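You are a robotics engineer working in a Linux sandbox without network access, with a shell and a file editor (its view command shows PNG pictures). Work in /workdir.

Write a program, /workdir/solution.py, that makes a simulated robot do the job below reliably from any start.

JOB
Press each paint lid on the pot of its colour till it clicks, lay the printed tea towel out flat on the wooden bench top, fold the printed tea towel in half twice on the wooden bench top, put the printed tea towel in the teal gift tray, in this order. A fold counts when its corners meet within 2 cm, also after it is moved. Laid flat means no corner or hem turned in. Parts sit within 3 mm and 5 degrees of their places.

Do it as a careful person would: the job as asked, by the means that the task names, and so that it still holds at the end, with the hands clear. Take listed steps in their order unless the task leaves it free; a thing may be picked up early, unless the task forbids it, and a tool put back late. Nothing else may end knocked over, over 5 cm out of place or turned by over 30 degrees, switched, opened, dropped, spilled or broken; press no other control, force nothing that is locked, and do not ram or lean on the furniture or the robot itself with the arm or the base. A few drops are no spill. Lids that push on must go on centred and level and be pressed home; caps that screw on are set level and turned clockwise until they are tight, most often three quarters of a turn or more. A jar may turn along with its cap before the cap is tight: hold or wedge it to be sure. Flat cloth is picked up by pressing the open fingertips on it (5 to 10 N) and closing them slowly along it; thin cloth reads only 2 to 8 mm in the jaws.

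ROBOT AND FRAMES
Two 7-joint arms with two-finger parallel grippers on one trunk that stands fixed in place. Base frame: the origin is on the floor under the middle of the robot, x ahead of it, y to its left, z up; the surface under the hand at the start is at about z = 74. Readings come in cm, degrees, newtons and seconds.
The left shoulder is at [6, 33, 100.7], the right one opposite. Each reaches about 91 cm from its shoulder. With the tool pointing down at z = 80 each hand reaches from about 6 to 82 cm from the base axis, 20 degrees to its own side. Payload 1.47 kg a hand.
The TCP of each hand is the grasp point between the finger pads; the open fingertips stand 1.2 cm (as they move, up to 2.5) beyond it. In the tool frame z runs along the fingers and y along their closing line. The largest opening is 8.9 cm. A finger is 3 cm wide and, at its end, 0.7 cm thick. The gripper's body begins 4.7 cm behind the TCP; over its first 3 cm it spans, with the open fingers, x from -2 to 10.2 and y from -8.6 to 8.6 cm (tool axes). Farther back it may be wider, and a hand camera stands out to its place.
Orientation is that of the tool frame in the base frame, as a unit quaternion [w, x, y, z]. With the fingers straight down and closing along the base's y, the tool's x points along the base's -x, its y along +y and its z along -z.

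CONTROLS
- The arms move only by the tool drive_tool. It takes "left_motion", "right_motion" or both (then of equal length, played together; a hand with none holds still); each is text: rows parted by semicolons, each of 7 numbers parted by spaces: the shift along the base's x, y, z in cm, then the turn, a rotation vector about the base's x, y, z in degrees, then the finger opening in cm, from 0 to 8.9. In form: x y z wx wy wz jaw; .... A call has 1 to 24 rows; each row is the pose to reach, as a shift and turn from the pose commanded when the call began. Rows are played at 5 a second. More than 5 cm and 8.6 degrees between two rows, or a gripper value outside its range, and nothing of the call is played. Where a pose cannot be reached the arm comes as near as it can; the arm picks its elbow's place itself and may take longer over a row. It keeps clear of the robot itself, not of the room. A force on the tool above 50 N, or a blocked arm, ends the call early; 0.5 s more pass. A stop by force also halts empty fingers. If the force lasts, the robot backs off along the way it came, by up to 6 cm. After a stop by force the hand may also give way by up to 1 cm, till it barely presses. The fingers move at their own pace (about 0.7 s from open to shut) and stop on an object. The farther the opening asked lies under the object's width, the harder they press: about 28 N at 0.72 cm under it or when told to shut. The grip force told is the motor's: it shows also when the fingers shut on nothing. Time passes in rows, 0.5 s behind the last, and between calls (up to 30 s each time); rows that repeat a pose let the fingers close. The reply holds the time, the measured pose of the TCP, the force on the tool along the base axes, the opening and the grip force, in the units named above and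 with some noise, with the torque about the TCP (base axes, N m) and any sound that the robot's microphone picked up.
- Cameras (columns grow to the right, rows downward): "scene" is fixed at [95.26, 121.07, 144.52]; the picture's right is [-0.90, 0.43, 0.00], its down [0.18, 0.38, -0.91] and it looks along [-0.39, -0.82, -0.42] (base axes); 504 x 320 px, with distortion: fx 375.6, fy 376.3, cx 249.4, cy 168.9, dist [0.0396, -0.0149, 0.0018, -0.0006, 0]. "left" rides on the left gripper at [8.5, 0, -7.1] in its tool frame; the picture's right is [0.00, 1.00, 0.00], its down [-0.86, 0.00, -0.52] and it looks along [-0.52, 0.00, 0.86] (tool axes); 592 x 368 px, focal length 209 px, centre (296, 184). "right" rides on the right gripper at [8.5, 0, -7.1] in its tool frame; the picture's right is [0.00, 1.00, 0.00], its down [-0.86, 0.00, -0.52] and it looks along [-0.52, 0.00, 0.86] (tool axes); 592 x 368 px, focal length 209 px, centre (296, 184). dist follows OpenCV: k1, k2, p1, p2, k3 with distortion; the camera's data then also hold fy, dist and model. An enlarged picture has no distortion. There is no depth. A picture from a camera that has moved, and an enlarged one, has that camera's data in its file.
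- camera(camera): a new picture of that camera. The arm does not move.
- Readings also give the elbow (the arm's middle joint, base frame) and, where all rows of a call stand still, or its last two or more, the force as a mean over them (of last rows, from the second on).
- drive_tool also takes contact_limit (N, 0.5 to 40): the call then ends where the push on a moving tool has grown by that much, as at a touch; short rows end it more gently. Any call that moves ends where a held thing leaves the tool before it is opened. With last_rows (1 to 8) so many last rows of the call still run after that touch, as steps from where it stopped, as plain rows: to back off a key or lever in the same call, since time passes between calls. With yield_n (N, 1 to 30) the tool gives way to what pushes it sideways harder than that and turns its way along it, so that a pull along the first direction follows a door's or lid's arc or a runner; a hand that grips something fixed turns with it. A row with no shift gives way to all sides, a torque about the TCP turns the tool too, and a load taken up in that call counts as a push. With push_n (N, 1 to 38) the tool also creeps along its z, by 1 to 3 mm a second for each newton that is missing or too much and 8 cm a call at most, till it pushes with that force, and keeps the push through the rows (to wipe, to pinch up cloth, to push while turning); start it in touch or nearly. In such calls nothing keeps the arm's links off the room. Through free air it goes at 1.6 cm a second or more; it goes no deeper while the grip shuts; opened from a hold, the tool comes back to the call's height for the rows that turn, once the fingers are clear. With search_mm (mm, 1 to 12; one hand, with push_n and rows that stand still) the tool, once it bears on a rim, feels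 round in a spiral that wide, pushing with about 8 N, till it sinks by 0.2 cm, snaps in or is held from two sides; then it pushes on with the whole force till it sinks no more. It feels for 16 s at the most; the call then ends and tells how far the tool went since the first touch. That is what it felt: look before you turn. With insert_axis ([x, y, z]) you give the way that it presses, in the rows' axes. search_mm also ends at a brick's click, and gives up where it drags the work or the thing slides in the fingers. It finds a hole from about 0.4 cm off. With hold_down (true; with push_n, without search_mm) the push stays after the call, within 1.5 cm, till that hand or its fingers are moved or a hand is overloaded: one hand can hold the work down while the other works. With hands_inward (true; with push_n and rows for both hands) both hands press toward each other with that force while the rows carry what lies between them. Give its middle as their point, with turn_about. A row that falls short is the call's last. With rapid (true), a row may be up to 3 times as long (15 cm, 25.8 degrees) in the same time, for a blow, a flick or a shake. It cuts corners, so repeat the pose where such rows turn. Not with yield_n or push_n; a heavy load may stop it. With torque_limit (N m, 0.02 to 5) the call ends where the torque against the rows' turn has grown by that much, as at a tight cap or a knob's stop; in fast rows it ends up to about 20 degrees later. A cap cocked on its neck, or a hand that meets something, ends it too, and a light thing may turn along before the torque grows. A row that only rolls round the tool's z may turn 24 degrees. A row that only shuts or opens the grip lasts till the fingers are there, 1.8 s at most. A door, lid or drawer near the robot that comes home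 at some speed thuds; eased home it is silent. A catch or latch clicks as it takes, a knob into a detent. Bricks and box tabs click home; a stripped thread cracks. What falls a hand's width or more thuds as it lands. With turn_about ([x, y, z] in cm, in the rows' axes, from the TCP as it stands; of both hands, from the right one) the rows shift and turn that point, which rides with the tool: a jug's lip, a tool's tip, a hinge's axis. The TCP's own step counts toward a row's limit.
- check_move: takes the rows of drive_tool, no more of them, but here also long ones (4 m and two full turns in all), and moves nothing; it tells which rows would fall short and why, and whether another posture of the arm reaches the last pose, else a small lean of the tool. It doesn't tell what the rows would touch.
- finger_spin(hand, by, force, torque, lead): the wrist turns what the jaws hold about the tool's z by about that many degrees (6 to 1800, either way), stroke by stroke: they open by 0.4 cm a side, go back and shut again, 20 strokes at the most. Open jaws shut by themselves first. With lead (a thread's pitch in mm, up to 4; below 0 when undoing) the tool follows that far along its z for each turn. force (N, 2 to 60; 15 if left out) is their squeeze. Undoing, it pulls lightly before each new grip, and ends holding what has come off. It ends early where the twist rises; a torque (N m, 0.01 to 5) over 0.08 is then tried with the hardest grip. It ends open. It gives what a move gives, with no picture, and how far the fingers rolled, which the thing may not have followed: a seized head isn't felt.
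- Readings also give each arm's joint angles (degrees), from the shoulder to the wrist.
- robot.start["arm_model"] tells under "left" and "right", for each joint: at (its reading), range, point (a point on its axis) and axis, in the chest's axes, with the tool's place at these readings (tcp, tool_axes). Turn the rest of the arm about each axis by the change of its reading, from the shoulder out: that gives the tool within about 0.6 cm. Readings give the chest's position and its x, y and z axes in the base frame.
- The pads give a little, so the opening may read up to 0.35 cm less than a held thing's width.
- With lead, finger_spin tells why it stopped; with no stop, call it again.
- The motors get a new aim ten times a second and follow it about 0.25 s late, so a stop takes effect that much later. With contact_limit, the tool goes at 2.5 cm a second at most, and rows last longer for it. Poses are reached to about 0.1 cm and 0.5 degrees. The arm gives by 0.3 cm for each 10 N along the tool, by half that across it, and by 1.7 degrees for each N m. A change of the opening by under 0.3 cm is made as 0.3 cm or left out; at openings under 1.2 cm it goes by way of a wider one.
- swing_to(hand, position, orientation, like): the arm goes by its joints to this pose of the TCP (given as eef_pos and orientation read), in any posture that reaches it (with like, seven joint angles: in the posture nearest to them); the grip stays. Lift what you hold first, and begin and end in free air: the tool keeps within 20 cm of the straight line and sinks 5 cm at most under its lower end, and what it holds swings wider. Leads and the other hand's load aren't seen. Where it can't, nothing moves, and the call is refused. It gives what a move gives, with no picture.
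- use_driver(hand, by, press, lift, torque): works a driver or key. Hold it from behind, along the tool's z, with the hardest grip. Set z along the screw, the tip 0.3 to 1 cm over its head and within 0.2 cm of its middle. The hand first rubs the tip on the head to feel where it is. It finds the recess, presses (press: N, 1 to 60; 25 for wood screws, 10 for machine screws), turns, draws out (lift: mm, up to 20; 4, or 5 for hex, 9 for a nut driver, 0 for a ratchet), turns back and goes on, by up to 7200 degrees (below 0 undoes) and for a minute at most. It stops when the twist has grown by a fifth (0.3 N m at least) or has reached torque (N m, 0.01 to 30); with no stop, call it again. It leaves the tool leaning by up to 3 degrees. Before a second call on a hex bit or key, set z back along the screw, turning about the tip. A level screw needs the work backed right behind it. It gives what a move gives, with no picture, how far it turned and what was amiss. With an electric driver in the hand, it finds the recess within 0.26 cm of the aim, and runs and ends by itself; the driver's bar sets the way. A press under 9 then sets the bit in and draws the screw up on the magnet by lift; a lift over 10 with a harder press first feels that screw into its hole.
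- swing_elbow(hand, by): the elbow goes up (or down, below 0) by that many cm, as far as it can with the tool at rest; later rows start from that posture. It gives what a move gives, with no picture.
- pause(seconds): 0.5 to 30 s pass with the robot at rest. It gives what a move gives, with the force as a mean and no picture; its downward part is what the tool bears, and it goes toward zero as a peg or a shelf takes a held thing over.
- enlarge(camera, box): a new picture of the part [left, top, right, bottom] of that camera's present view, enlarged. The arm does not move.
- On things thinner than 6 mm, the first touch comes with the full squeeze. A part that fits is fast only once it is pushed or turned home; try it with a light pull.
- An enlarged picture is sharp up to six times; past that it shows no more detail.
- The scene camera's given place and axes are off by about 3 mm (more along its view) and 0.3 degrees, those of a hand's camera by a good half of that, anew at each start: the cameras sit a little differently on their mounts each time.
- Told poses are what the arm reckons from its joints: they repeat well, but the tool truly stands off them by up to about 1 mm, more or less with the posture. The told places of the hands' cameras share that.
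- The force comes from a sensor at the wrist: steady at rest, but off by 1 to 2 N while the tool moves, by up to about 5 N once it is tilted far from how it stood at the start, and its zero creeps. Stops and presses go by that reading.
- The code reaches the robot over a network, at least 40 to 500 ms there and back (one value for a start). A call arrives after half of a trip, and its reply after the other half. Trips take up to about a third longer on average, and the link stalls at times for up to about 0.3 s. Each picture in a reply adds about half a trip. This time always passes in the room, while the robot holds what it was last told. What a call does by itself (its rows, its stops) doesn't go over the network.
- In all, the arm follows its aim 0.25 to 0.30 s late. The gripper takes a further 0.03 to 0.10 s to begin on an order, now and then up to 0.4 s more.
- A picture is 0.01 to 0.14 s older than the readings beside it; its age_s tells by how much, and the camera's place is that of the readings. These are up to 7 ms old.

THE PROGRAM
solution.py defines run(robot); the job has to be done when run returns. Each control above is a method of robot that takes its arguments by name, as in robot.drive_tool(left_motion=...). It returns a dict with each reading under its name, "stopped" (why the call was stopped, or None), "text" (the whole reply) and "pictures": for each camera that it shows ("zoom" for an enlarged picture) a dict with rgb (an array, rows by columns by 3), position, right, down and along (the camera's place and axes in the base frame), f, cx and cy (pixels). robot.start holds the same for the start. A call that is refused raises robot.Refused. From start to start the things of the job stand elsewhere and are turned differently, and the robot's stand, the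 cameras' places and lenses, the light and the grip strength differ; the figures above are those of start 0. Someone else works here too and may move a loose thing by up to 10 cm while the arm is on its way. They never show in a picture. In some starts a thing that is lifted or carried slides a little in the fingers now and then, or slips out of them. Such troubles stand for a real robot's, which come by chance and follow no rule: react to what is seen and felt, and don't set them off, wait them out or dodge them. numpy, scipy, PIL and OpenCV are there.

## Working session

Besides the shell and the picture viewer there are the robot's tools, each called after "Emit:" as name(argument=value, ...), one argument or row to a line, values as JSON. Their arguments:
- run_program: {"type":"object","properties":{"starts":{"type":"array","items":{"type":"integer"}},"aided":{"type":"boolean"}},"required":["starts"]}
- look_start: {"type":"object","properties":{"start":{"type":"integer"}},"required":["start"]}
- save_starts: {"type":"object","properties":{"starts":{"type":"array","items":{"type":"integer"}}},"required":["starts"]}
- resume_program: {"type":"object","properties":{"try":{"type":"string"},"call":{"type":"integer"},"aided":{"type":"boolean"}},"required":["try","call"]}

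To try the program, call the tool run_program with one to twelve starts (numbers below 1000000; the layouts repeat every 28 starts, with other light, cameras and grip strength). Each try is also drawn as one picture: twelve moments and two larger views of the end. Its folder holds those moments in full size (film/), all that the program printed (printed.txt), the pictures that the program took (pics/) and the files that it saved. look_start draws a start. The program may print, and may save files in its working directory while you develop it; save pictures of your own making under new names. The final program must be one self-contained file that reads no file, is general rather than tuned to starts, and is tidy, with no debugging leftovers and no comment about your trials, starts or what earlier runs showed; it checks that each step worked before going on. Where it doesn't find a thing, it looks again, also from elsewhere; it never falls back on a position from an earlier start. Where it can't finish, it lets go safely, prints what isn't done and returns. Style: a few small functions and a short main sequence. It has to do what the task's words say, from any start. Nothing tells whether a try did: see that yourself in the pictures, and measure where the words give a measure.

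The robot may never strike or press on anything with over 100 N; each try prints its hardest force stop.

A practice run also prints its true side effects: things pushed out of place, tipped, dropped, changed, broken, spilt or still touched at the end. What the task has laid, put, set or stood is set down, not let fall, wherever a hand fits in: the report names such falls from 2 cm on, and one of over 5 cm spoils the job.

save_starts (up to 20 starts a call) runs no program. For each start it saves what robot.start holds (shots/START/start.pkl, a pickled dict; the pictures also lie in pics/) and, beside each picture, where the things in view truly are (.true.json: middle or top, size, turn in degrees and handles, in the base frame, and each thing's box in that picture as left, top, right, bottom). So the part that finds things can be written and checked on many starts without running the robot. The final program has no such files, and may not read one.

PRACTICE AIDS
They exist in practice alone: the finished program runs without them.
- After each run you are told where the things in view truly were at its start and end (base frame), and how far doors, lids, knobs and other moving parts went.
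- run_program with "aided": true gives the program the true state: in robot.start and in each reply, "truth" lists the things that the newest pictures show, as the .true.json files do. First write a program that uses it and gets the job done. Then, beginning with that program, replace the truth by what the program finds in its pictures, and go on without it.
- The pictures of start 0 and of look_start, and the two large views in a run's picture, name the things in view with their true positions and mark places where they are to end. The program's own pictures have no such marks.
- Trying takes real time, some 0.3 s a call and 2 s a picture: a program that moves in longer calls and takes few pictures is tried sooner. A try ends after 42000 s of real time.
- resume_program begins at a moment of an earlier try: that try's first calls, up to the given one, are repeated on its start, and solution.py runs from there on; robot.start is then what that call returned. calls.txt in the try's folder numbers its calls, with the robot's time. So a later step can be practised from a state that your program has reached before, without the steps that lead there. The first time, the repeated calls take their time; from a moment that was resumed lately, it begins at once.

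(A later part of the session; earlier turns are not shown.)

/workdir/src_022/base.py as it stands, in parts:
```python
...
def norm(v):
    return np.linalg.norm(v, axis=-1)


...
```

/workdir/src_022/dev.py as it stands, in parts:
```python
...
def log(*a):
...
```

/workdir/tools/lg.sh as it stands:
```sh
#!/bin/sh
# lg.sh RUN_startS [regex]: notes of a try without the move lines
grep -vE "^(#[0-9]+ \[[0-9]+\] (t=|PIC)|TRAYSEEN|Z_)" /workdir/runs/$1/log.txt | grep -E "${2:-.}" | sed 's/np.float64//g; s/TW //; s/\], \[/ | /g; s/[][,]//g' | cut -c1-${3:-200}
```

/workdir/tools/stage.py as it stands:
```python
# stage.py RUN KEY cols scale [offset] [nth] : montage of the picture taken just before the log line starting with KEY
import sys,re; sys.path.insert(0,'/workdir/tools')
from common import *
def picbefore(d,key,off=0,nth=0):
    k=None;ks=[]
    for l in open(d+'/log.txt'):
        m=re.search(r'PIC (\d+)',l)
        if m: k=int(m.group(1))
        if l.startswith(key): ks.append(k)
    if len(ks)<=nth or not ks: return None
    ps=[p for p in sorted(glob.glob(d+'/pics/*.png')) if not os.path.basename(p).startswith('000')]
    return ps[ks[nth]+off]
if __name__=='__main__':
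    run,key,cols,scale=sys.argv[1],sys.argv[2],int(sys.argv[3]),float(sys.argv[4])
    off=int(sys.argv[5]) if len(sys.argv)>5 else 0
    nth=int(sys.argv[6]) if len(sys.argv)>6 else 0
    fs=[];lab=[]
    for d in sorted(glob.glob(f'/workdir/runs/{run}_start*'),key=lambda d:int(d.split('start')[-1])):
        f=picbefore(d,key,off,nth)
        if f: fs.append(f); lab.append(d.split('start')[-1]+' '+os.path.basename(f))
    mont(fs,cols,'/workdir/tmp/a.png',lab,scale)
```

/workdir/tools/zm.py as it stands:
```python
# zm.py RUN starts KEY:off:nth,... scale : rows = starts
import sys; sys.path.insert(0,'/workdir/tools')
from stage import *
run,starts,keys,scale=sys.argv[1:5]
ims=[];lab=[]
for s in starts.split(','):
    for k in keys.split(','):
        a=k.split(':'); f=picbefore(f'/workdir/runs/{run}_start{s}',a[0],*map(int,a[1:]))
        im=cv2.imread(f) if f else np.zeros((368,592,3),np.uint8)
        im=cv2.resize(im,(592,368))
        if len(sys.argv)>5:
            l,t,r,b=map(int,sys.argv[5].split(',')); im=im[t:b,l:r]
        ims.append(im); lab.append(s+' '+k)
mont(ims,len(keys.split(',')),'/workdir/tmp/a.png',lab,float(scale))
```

View /workdir/tmp/a.png

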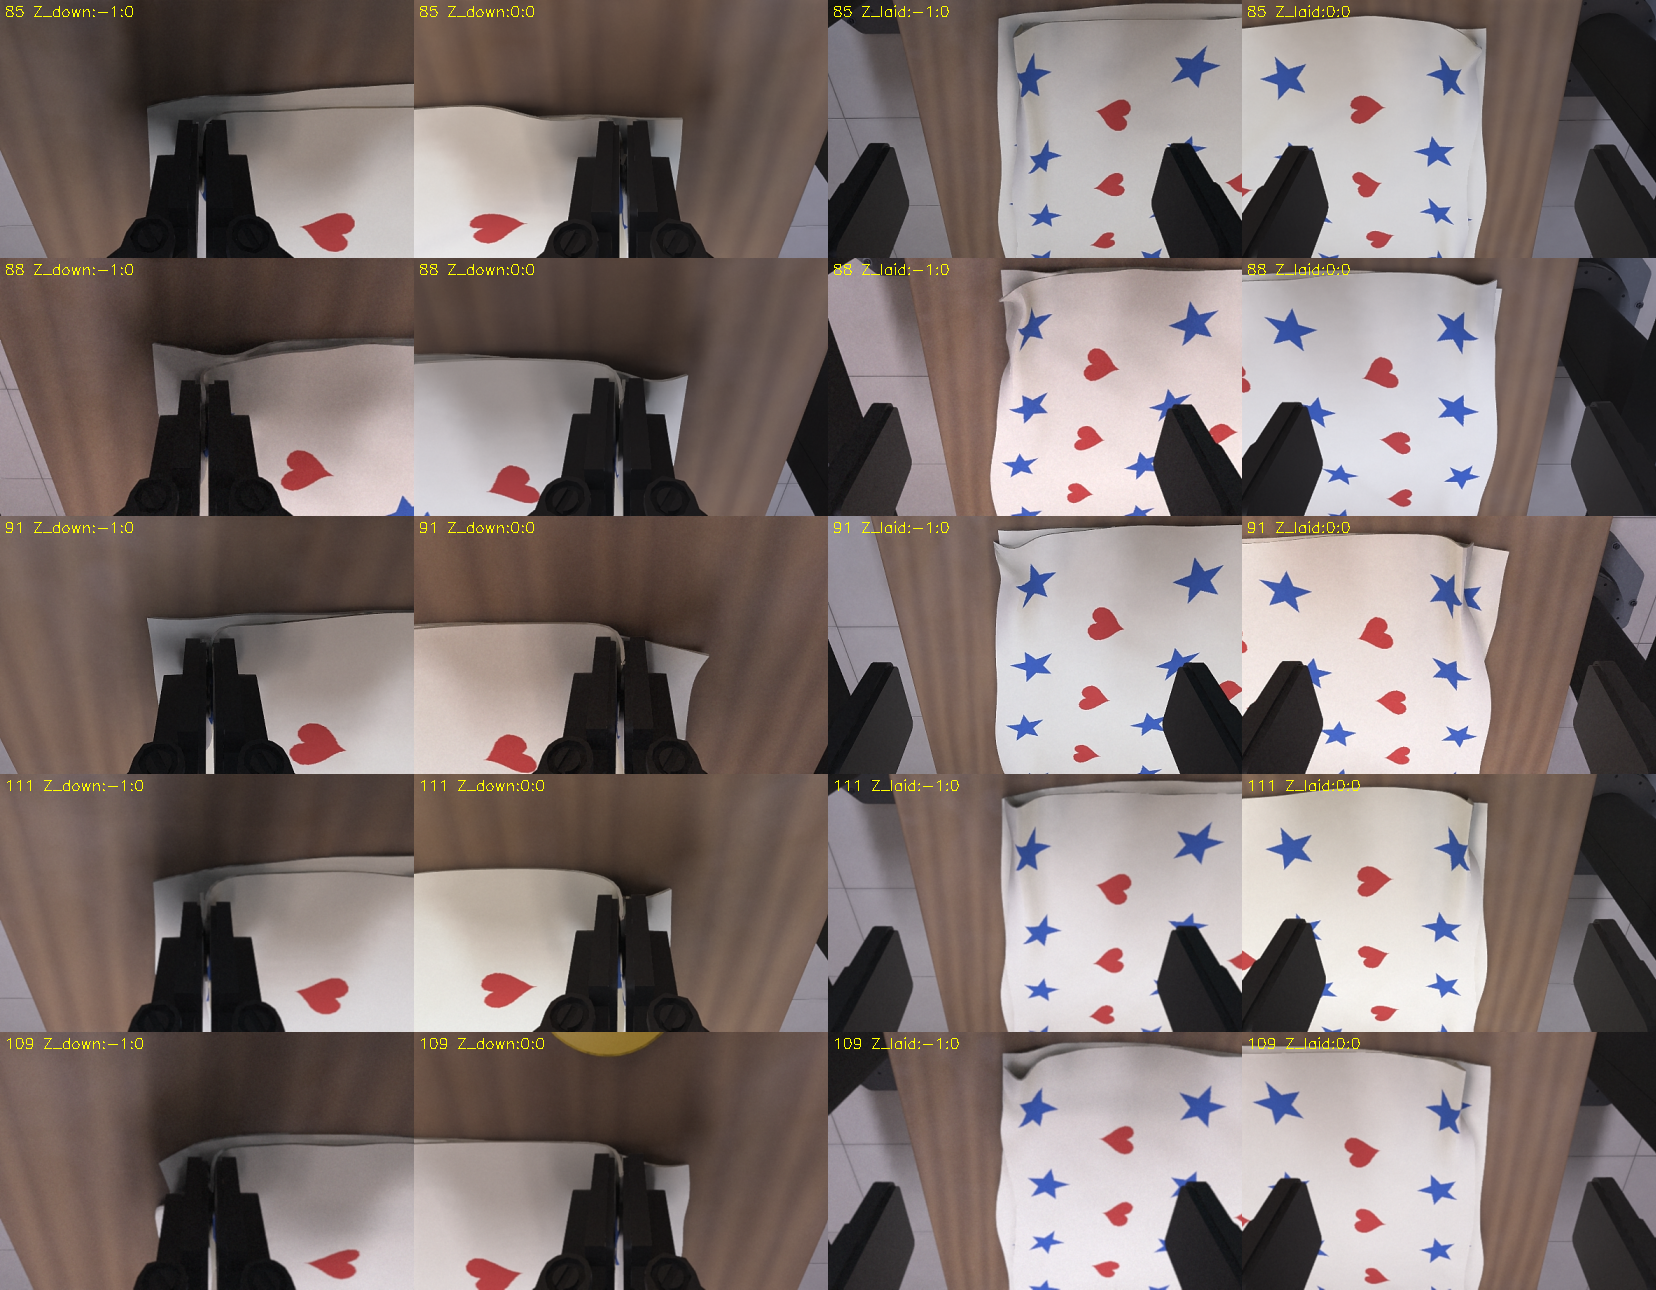

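```bash
cd /workdir; for s in 85 88 91 104 111 109; do tools/lg.sh 022_start$s "HANG|HUNG" 100 | sed "s/^/$s /"; done; python tools/zm.py 022 85,88,91,111,109 TAILS:0:1,Z_laid:0:1,FOLDED:0:1,END\ :0:0 0.7
```

```text
85 HANG (26.4 -28.1 51.3) (26.4 6.1 50.1) (24.3 6.4 3.2) (25.7 -28.0 4.1) xy 34.6 xyz 59.2 open 0.09 to
85 HANG (27.4 -17.9 4.1) (26.3 -14.7 37.3) (26.4 -15.6 37.8) (23.7 -17.5 3.0) xy 3.8 xyz 35.0 open 0.07
85 HUNG (32.1 15.0 3.4) (29.3 15.9 6.6) (29.4 16.7 5.5) (30.3 16.8 3.3) xy 3.2 xyz 4.3 open 0.06 top 22
88 HANG (19.9 -32.4 3.6) (20.7 0.5 5.2) (21.1 1.9 51.0) (21.2 -31.9 50.0) xy 34.3 xyz 58.5 open 0.08 to
88 HANG (18.5 -19.6 4.6) (21.1 -18.3 36.9) (21.3 -19.2 39.4) (20.7 -19.8 4.4) xy 2.9 xyz 35.0 open 0.04
88 HUNG (24.5 14.5 3.6) (25.1 15.1 7.0) (23.9 13.1 7.1) (25.7 15.1 3.1) xy 2.7 xyz 4.8 open 0.08 top 22
91 HANG (23.4 -46.0 3.5) (24.8 -11.8 4.1) (21.4 -10.5 49.8) (21.4 -45.2 50.1) xy 35.6 xyz 58.4 open 0.0
91 HANG (18.4 -31.7 4.7) (21.3 -32.1 37.0) (21.3 -32.1 39.8) (20.3 -30.6 4.5) xy 2.9 xyz 35.3 open 0.06
91 HUNG (28.1 -0.1 3.5) (28.0 0.6 5.7) (26.6 -0.3 6.1) (28.5 1.0 3.3) xy 2.3 xyz 3.6 open 0.07 top 22.4
104 HANG (17.0 -24.8 50.7) (15.8 5.9 48.1) (15.8 8.9 3.6) (16.3 -25.3 3.9) xy 34.2 xyz 57.9 open 0.09 to
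104 HANG (16.8 -15.1 5.5) (17.6 -11.6 35.7) (14.6 -11.6 37.1) (16.5 -12.2 3.2) xy 4.1 xyz 34.0 open 0.05
104 HUNG (20.5 18.0 6.9) (19.8 19.3 9.2) (20.6 18.7 7.2) (20.3 21.0 4.8) xy 3.0 xyz 4.7 open 0.06 top 22
111 HANG (25.8 -29.6 50.0) (25.8 5.5 50.1) (27.5 5.7 3.4) (29.3 -28.8 4.2) xy 35.3 xyz 58.5 open 0.09 to
111 HANG (25.3 -18.4 4.6) (25.8 -17.9 37.3) (25.8 -16.9 37.0) (24.2 -18.0 4.4) xy 1.9 xyz 32.9 open 0.06
111 HUNG (29.4 17.0 3.6) (28.0 14.9 7.4) (28.5 16.1 5.4) (28.6 18.1 4.5) xy 3.3 xyz 4.6 open 0.06 top 22
109 HANG (26.1 15.9 49.9) (26.1 -18.9 49.9) (24.3 -19.2 4.0) (22.3 14.1 4.1) xy 35.1 xyz 57.8 open 0.11 
109 HANG (26.2 -6.3 38.4) (25.9 -4.8 4.3) (22.4 -5.3 3.5) (26.0 -4.5 36.5) xy 3.9 xyz 35.1 open 0.07 top
109 HUNG (30.1 25.8 6.8) (34.9 29.8 2.4) (29.7 45.3 -3.4) (30.3 43.6 -2.6) xy 19.5 xyz 22.0 open 0.11 to
```

View /workdir/tmp/a.png

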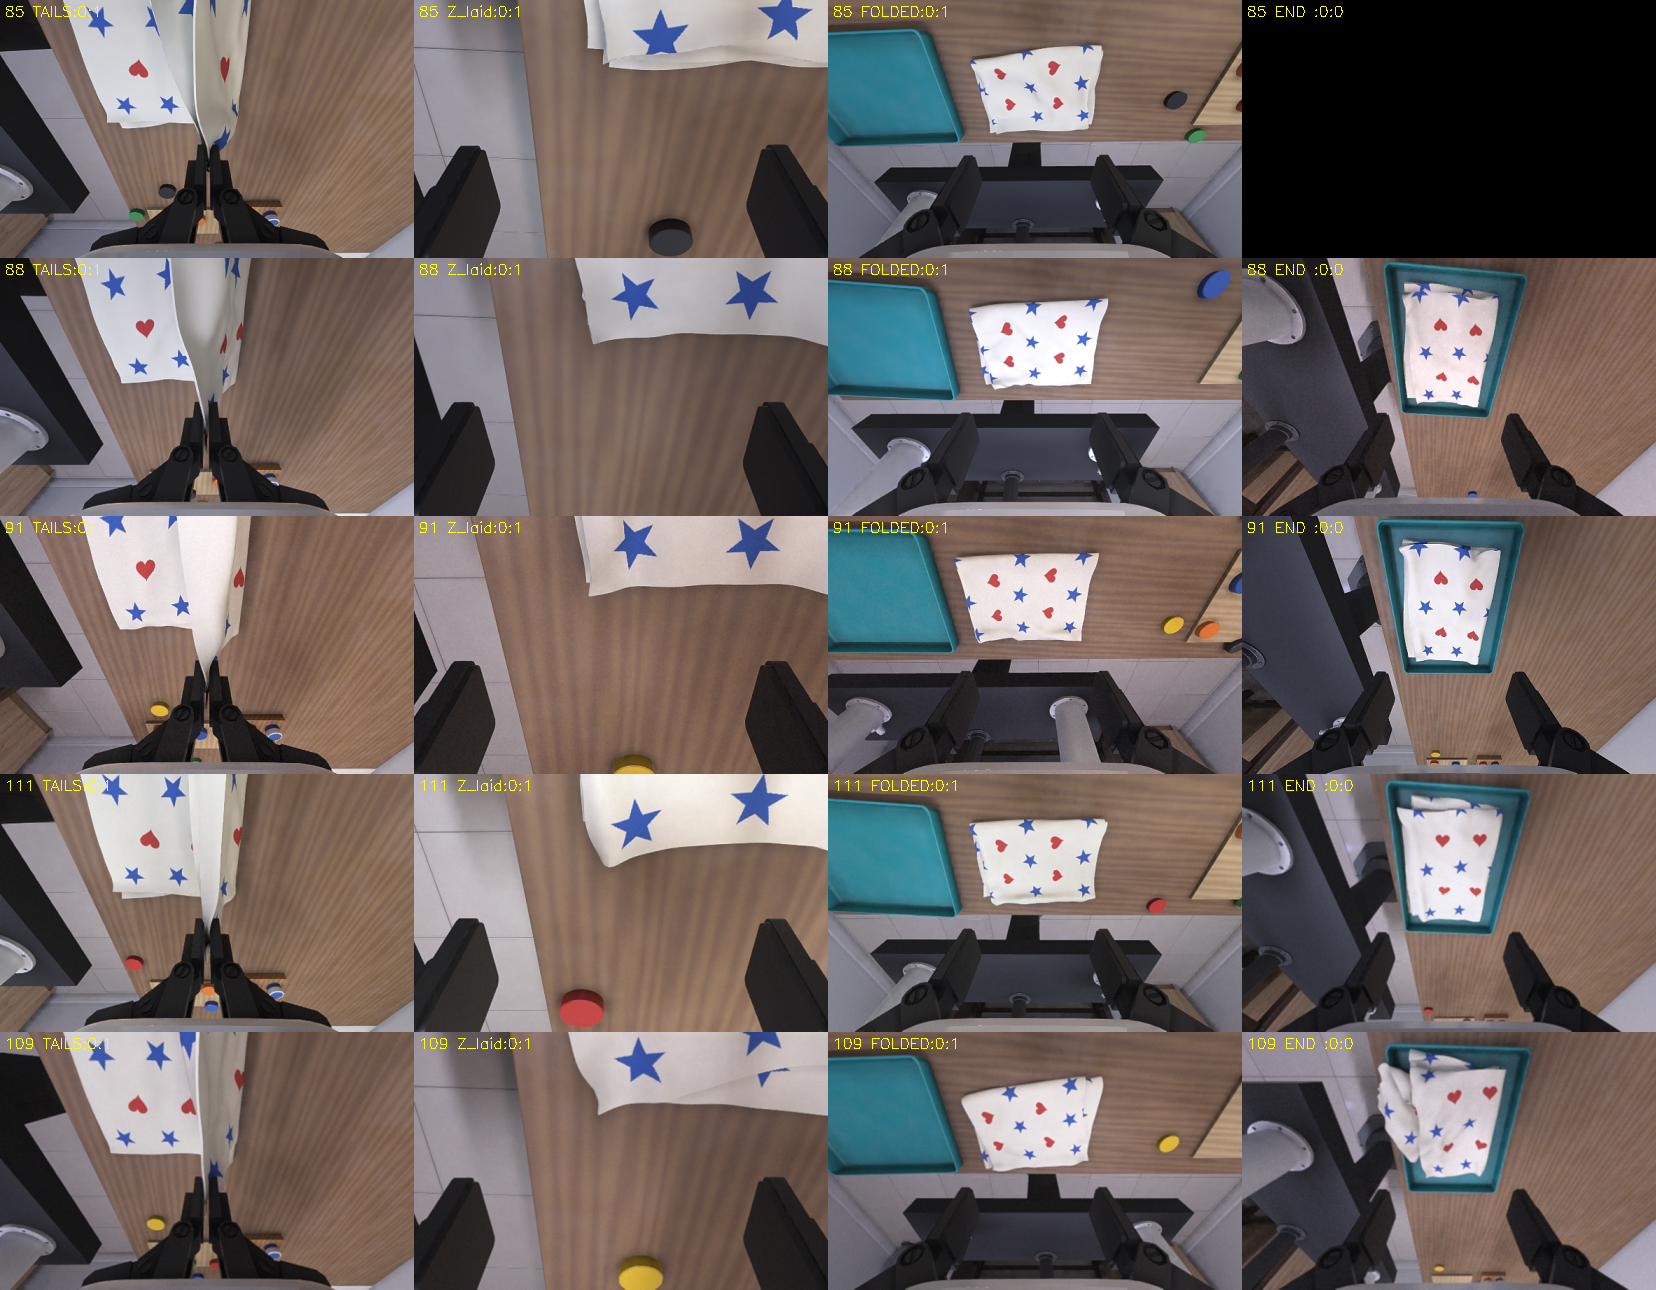

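```bash
cd /workdir; cat > tools/err.py <<'E'
# err.py RUN starts KEYS : corners relative to their mean, in own order
import sys,re,numpy as np
for s in sys.argv[2].split(','):
    print('==',s)
    for l in open(f'/workdir/runs/{sys.argv[1]}_start{s}/log.txt'):
        if re.match(sys.argv[3],l) and 'TW (' in l:
            c=np.array([list(map(float,t.split())) for t in re.findall(r'\(([-\d. ]+)\)',l.split('TW')[1])])
            d=np.linalg.norm(c[:,None]-c,axis=-1)
            head=' '.join(l.split('TW')[0].split()[:3])[:22] if 'HELD' in l or 'RIDGE' in l else l.split()[0]
            if d.max()<12:
                r=c-np.r_[c[:,:2].mean(0),c[:,2].min()]
                print('%-22s'%head,' '.join('(%4.1f %4.1f %3.1f)'%tuple(p) for p in r),'xy %.1f 3d %.1f'%(np.linalg.norm((c[:,None]-c)[...,:2],axis=-1).max(),d.max()))
            elif d[0,3]<12 or d[1,2]<12:
                print('%-22s'%head,'0-3 (%4.1f %4.1f %4.1f) y%.0f  1-2 (%4.1f %4.1f %4.1f) y%.0f'%(*(c[0]-c[3]),c[0,1],*(c[1]-c[2]),c[1,1]))
E
python tools/err.py 021 57,60,76,81,30,43,55,23 "LAID|RIDGE|UP|FOLDED|SPINEHELD|END "
```

```text
== 57
LAID                   0-3 ( 0.4  0.6 -0.2) y-28  1-2 (-1.8  0.8  1.4) y7
RIDGE 0.44             0-3 ( 1.2  1.4 -0.6) y-23  1-2 (-1.8  0.5  1.6) y4
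UP                     ( 0.3 -0.2 1.4) (-0.9  1.7 0.5) ( 1.3 -0.4 0.8) (-0.6 -1.2 0.0) xy 3.0 3d 3.1
FOLDED                 ( 1.0  0.7 0.0) (-0.4 -1.2 2.1) ( 0.2  1.2 0.0) (-0.7 -0.6 0.0) xy 2.6 3d 3.3
SPINEHELD 0.92 1.12    ( 0.9  0.7 0.0) (-0.2 -1.2 2.1) ( 0.2  1.2 0.0) (-0.8 -0.7 0.0) xy 2.4 3d 3.2
== 60
LAID                   0-3 ( 1.2 -0.2  1.3) y-32  1-2 (-0.8  0.5  1.8) y3
RIDGE 0.47             0-3 ( 1.5  0.5  1.1) y-27  1-2 (-0.9 -0.2  1.6) y-0
UP                     ( 1.4 -3.1 0.3) (-0.9  3.0 1.3) (-0.4  0.2 0.4) (-0.2 -0.0 0.0) xy 6.5 3d 6.6
FOLDED                 ( 0.1  2.2 0.0) ( 0.4 -1.2 2.5) ( 0.0 -0.7 1.0) (-0.6 -0.2 1.2) xy 3.4 3d 4.2
SPINEHELD 0.43 0.43    ( 0.1  2.2 0.0) ( 0.4 -1.3 2.5) ( 0.0 -0.7 1.0) (-0.6 -0.2 1.2) xy 3.5 3d 4.3
END                    (-0.6  1.9 0.0) ( 0.9 -0.9 2.3) ( 0.4 -0.8 0.7) (-0.7 -0.4 1.6) xy 3.2 3d 3.9
== 76
LAID                   0-3 ( 0.6  0.0  1.6) y-26  1-2 (-1.6 -0.1  1.4) y9
RIDGE 0.45             0-3 ( 0.8  0.3  1.3) y-22  1-2 (-0.5 -2.0  1.4) y6
UP                     ( 1.8 -2.2 3.1) (-0.5  1.8 2.8) (-1.9  1.5 0.0) ( 0.7 -1.2 2.4) xy 5.2 3d 6.1
FOLDED                 ( 1.1  2.1 0.0) ( 0.6 -0.6 1.9) (-2.2 -2.1 0.0) ( 0.4  0.6 0.3) xy 5.4 3d 5.4
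SPINEHELD 1.37 0.39    ( 1.1  2.2 0.0) ( 0.6 -0.6 1.9) (-2.3 -2.2 0.0) ( 0.4  0.6 0.3) xy 5.6 3d 5.6
END                    ( 0.9  2.3 0.0) ( 0.8 -0.8 1.9) (-2.2 -2.3 0.0) ( 0.6  0.8 0.4) xy 5.5 3d 5.5
== 81
LAID                   0-3 ( 1.2 -0.4  0.3) y-18  1-2 (-0.6  0.3  1.8) y17
RIDGE 0.36             0-3 ( 2.1  0.7 -0.4) y-14  1-2 ( 0.6 -1.5  1.8) y14
UP                     ( 2.2 -1.5 3.3) ( 0.4  1.5 2.4) (-2.3  1.5 0.0) (-0.2 -1.5 2.4) xy 5.4 3d 6.3
FOLDED                 ( 1.4  2.1 0.1) ( 0.2  0.2 1.3) (-2.0 -2.6 0.0) ( 0.4  0.1 0.0) xy 5.8 3d 5.8
SPINEHELD 0.48 0.76    ( 1.5  2.2 0.1) ( 0.2  0.1 1.3) (-2.2 -2.3 0.0) ( 0.5  0.2 0.0) xy 5.8 3d 5.8
END                    ( 1.4  2.5 1.0) ( 0.2 -0.0 1.5) (-2.0 -2.2 0.0) ( 0.5 -0.2 0.0) xy 5.8 3d 5.9
== 30
LAID                   0-3 ( 2.4 -0.4  0.0) y-36  1-2 ( 0.7  0.6  1.6) y-1
RIDGE 0.36             0-3 ( 2.7  0.1  0.1) y-32  1-2 ( 1.2 -1.1  1.6) y-3
UP                     ( 2.4 -1.6 2.8) ( 0.4  2.1 2.6) (-2.1  1.1 0.0) (-0.7 -1.4 2.5) xy 5.2 3d 5.9
FOLDED                 ( 1.4  2.4 1.2) ( 0.3  0.6 1.6) (-2.3 -2.6 0.0) ( 0.7 -0.5 0.2) xy 6.2 3d 6.3
SPINEHELD 0.97 0.84    ( 1.3  2.5 1.2) ( 0.3  0.6 1.6) (-2.4 -2.5 0.0) ( 0.6 -0.4 0.2) xy 6.2 3d 6.3
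END                    ( 1.4  2.8 1.2) ( 0.1  0.2 1.3) (-2.5 -2.9 0.1) ( 0.8 -0.0 0.0) xy 6.9 3d 7.0
== 43
LAID                   0-3 ( 1.3 -0.2 -0.1) y-16  1-2 ( 0.8 -0.5  1.9) y18
RIDGE 0.92             0-3 ( 1.4  0.2 -0.2) y-12  1-2 ( 0.9 -1.2  1.6) y15
RIDGE 0.8              0-3 ( 1.6  1.0 -0.2) y-10  1-2 ( 0.6 -1.5  1.6) y11
UP                     ( 1.3 -1.9 1.2) (-0.2  1.9 3.2) (-0.4  0.6 1.5) (-0.5 -0.5 0.0) xy 4.1 3d 4.5
FOLDED                 (-0.3  1.2 0.3) ( 1.9  0.5 1.4) (-0.1 -0.9 0.2) (-1.4 -0.9 0.0) xy 3.6 3d 3.8
SPINEHELD 0.28 1.04    (-0.3  1.3 0.3) ( 1.8  0.5 1.5) (-0.1 -0.9 0.2) (-1.4 -0.8 0.0) xy 3.5 3d 3.8
== 55
LAID                   0-3 ( 0.7 -0.9 -0.8) y-29  1-2 (-0.5  0.3 -1.0) y6
RIDGE 0.41             0-3 ( 0.5 -2.1 -0.9) y-26  1-2 (-0.7  0.3 -0.8) y2
UP                     ( 0.3 -1.1 0.5) (-0.4  1.3 0.0) ( 0.5  2.3 0.9) (-0.3 -2.4 2.7) xy 4.8 3d 5.1
FOLDED                 (-0.6 -0.0 0.0) (-1.0 -1.0 0.5) (-0.4 -0.0 1.3) ( 2.0  1.1 0.0) xy 3.7 3d 3.7
SPINEHELD 0.44 0.96    (-0.6  0.0 0.0) (-1.1 -1.0 0.5) (-0.4 -0.0 1.3) ( 1.9  1.0 0.0) xy 3.7 3d 3.7
END                    (-0.0  0.7 0.0) (-1.1 -1.2 0.8) (-0.5 -0.6 1.4) ( 1.8  1.2 0.0) xy 3.8 3d 3.8
== 23
LAID                   0-3 ( 0.6  0.5  1.6) y13  1-2 ( 0.1 -0.7  0.4) y-21
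RIDGE 0.4              0-3 ( 0.8  0.3  1.7) y9  1-2 ( 0.1 -0.4  0.2) y-19
UP                     ( 0.6  2.8 1.2) ( 0.1 -1.8 0.1) (-0.5 -1.9 0.0) (-0.3  0.8 1.2) xy 4.8 3d 5.0
FOLDED                 ( 0.4  0.6 2.6) (-0.3  0.6 0.1) (-0.4 -0.5 0.0) ( 0.4 -0.6 0.9) xy 1.4 3d 2.9
SPINEHELD 1.0 0.4      ( 0.4  0.5 2.6) (-0.5  0.6 0.2) (-0.6 -0.6 0.0) ( 0.5 -0.5 0.9) xy 1.5 3d 3.0
END                    ( 1.2  1.6 2.3) (-0.8 -0.2 0.0) (-1.3 -1.3 0.0) ( 0.9 -0.0 0.9) xy 3.8 3d 4.5
```

```bash
cd /workdir && ls && wc -l src/*.py && cat tools/mk.sh
```

```text
pics
runs
shots
solution.py
src
src_012
src_013
src_019
src_021
src_022
start0
tmp
tools
   167 src/base.py
   459 src/cloth.py
   129 src/clothsee.py
    61 src/dev.py
    26 src/devcloth.py
    83 src/dry.py
    17 src/e1.py
    57 src/e10.py
   115 src/e11.py
   114 src/e12.py
   119 src/e13.py
   152 src/e14.py
   121 src/e15.py
    10 src/e16.py
    18 src/e2.py
   132 src/e3.py
   167 src/e4.py
   107 src/e5.py
    22 src/e6.py
    26 src/e7.py
   289 src/e8.py
    35 src/e9.py
    58 src/geom.py
   163 src/lids.py
    92 src/lidsee.py
  2739 total
#!/bin/sh
cd /workdir/src && cat base.py geom.py dev.py lidsee.py lids.py clothsee.py devcloth.py cloth.py $1.py > ../solution.py
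```

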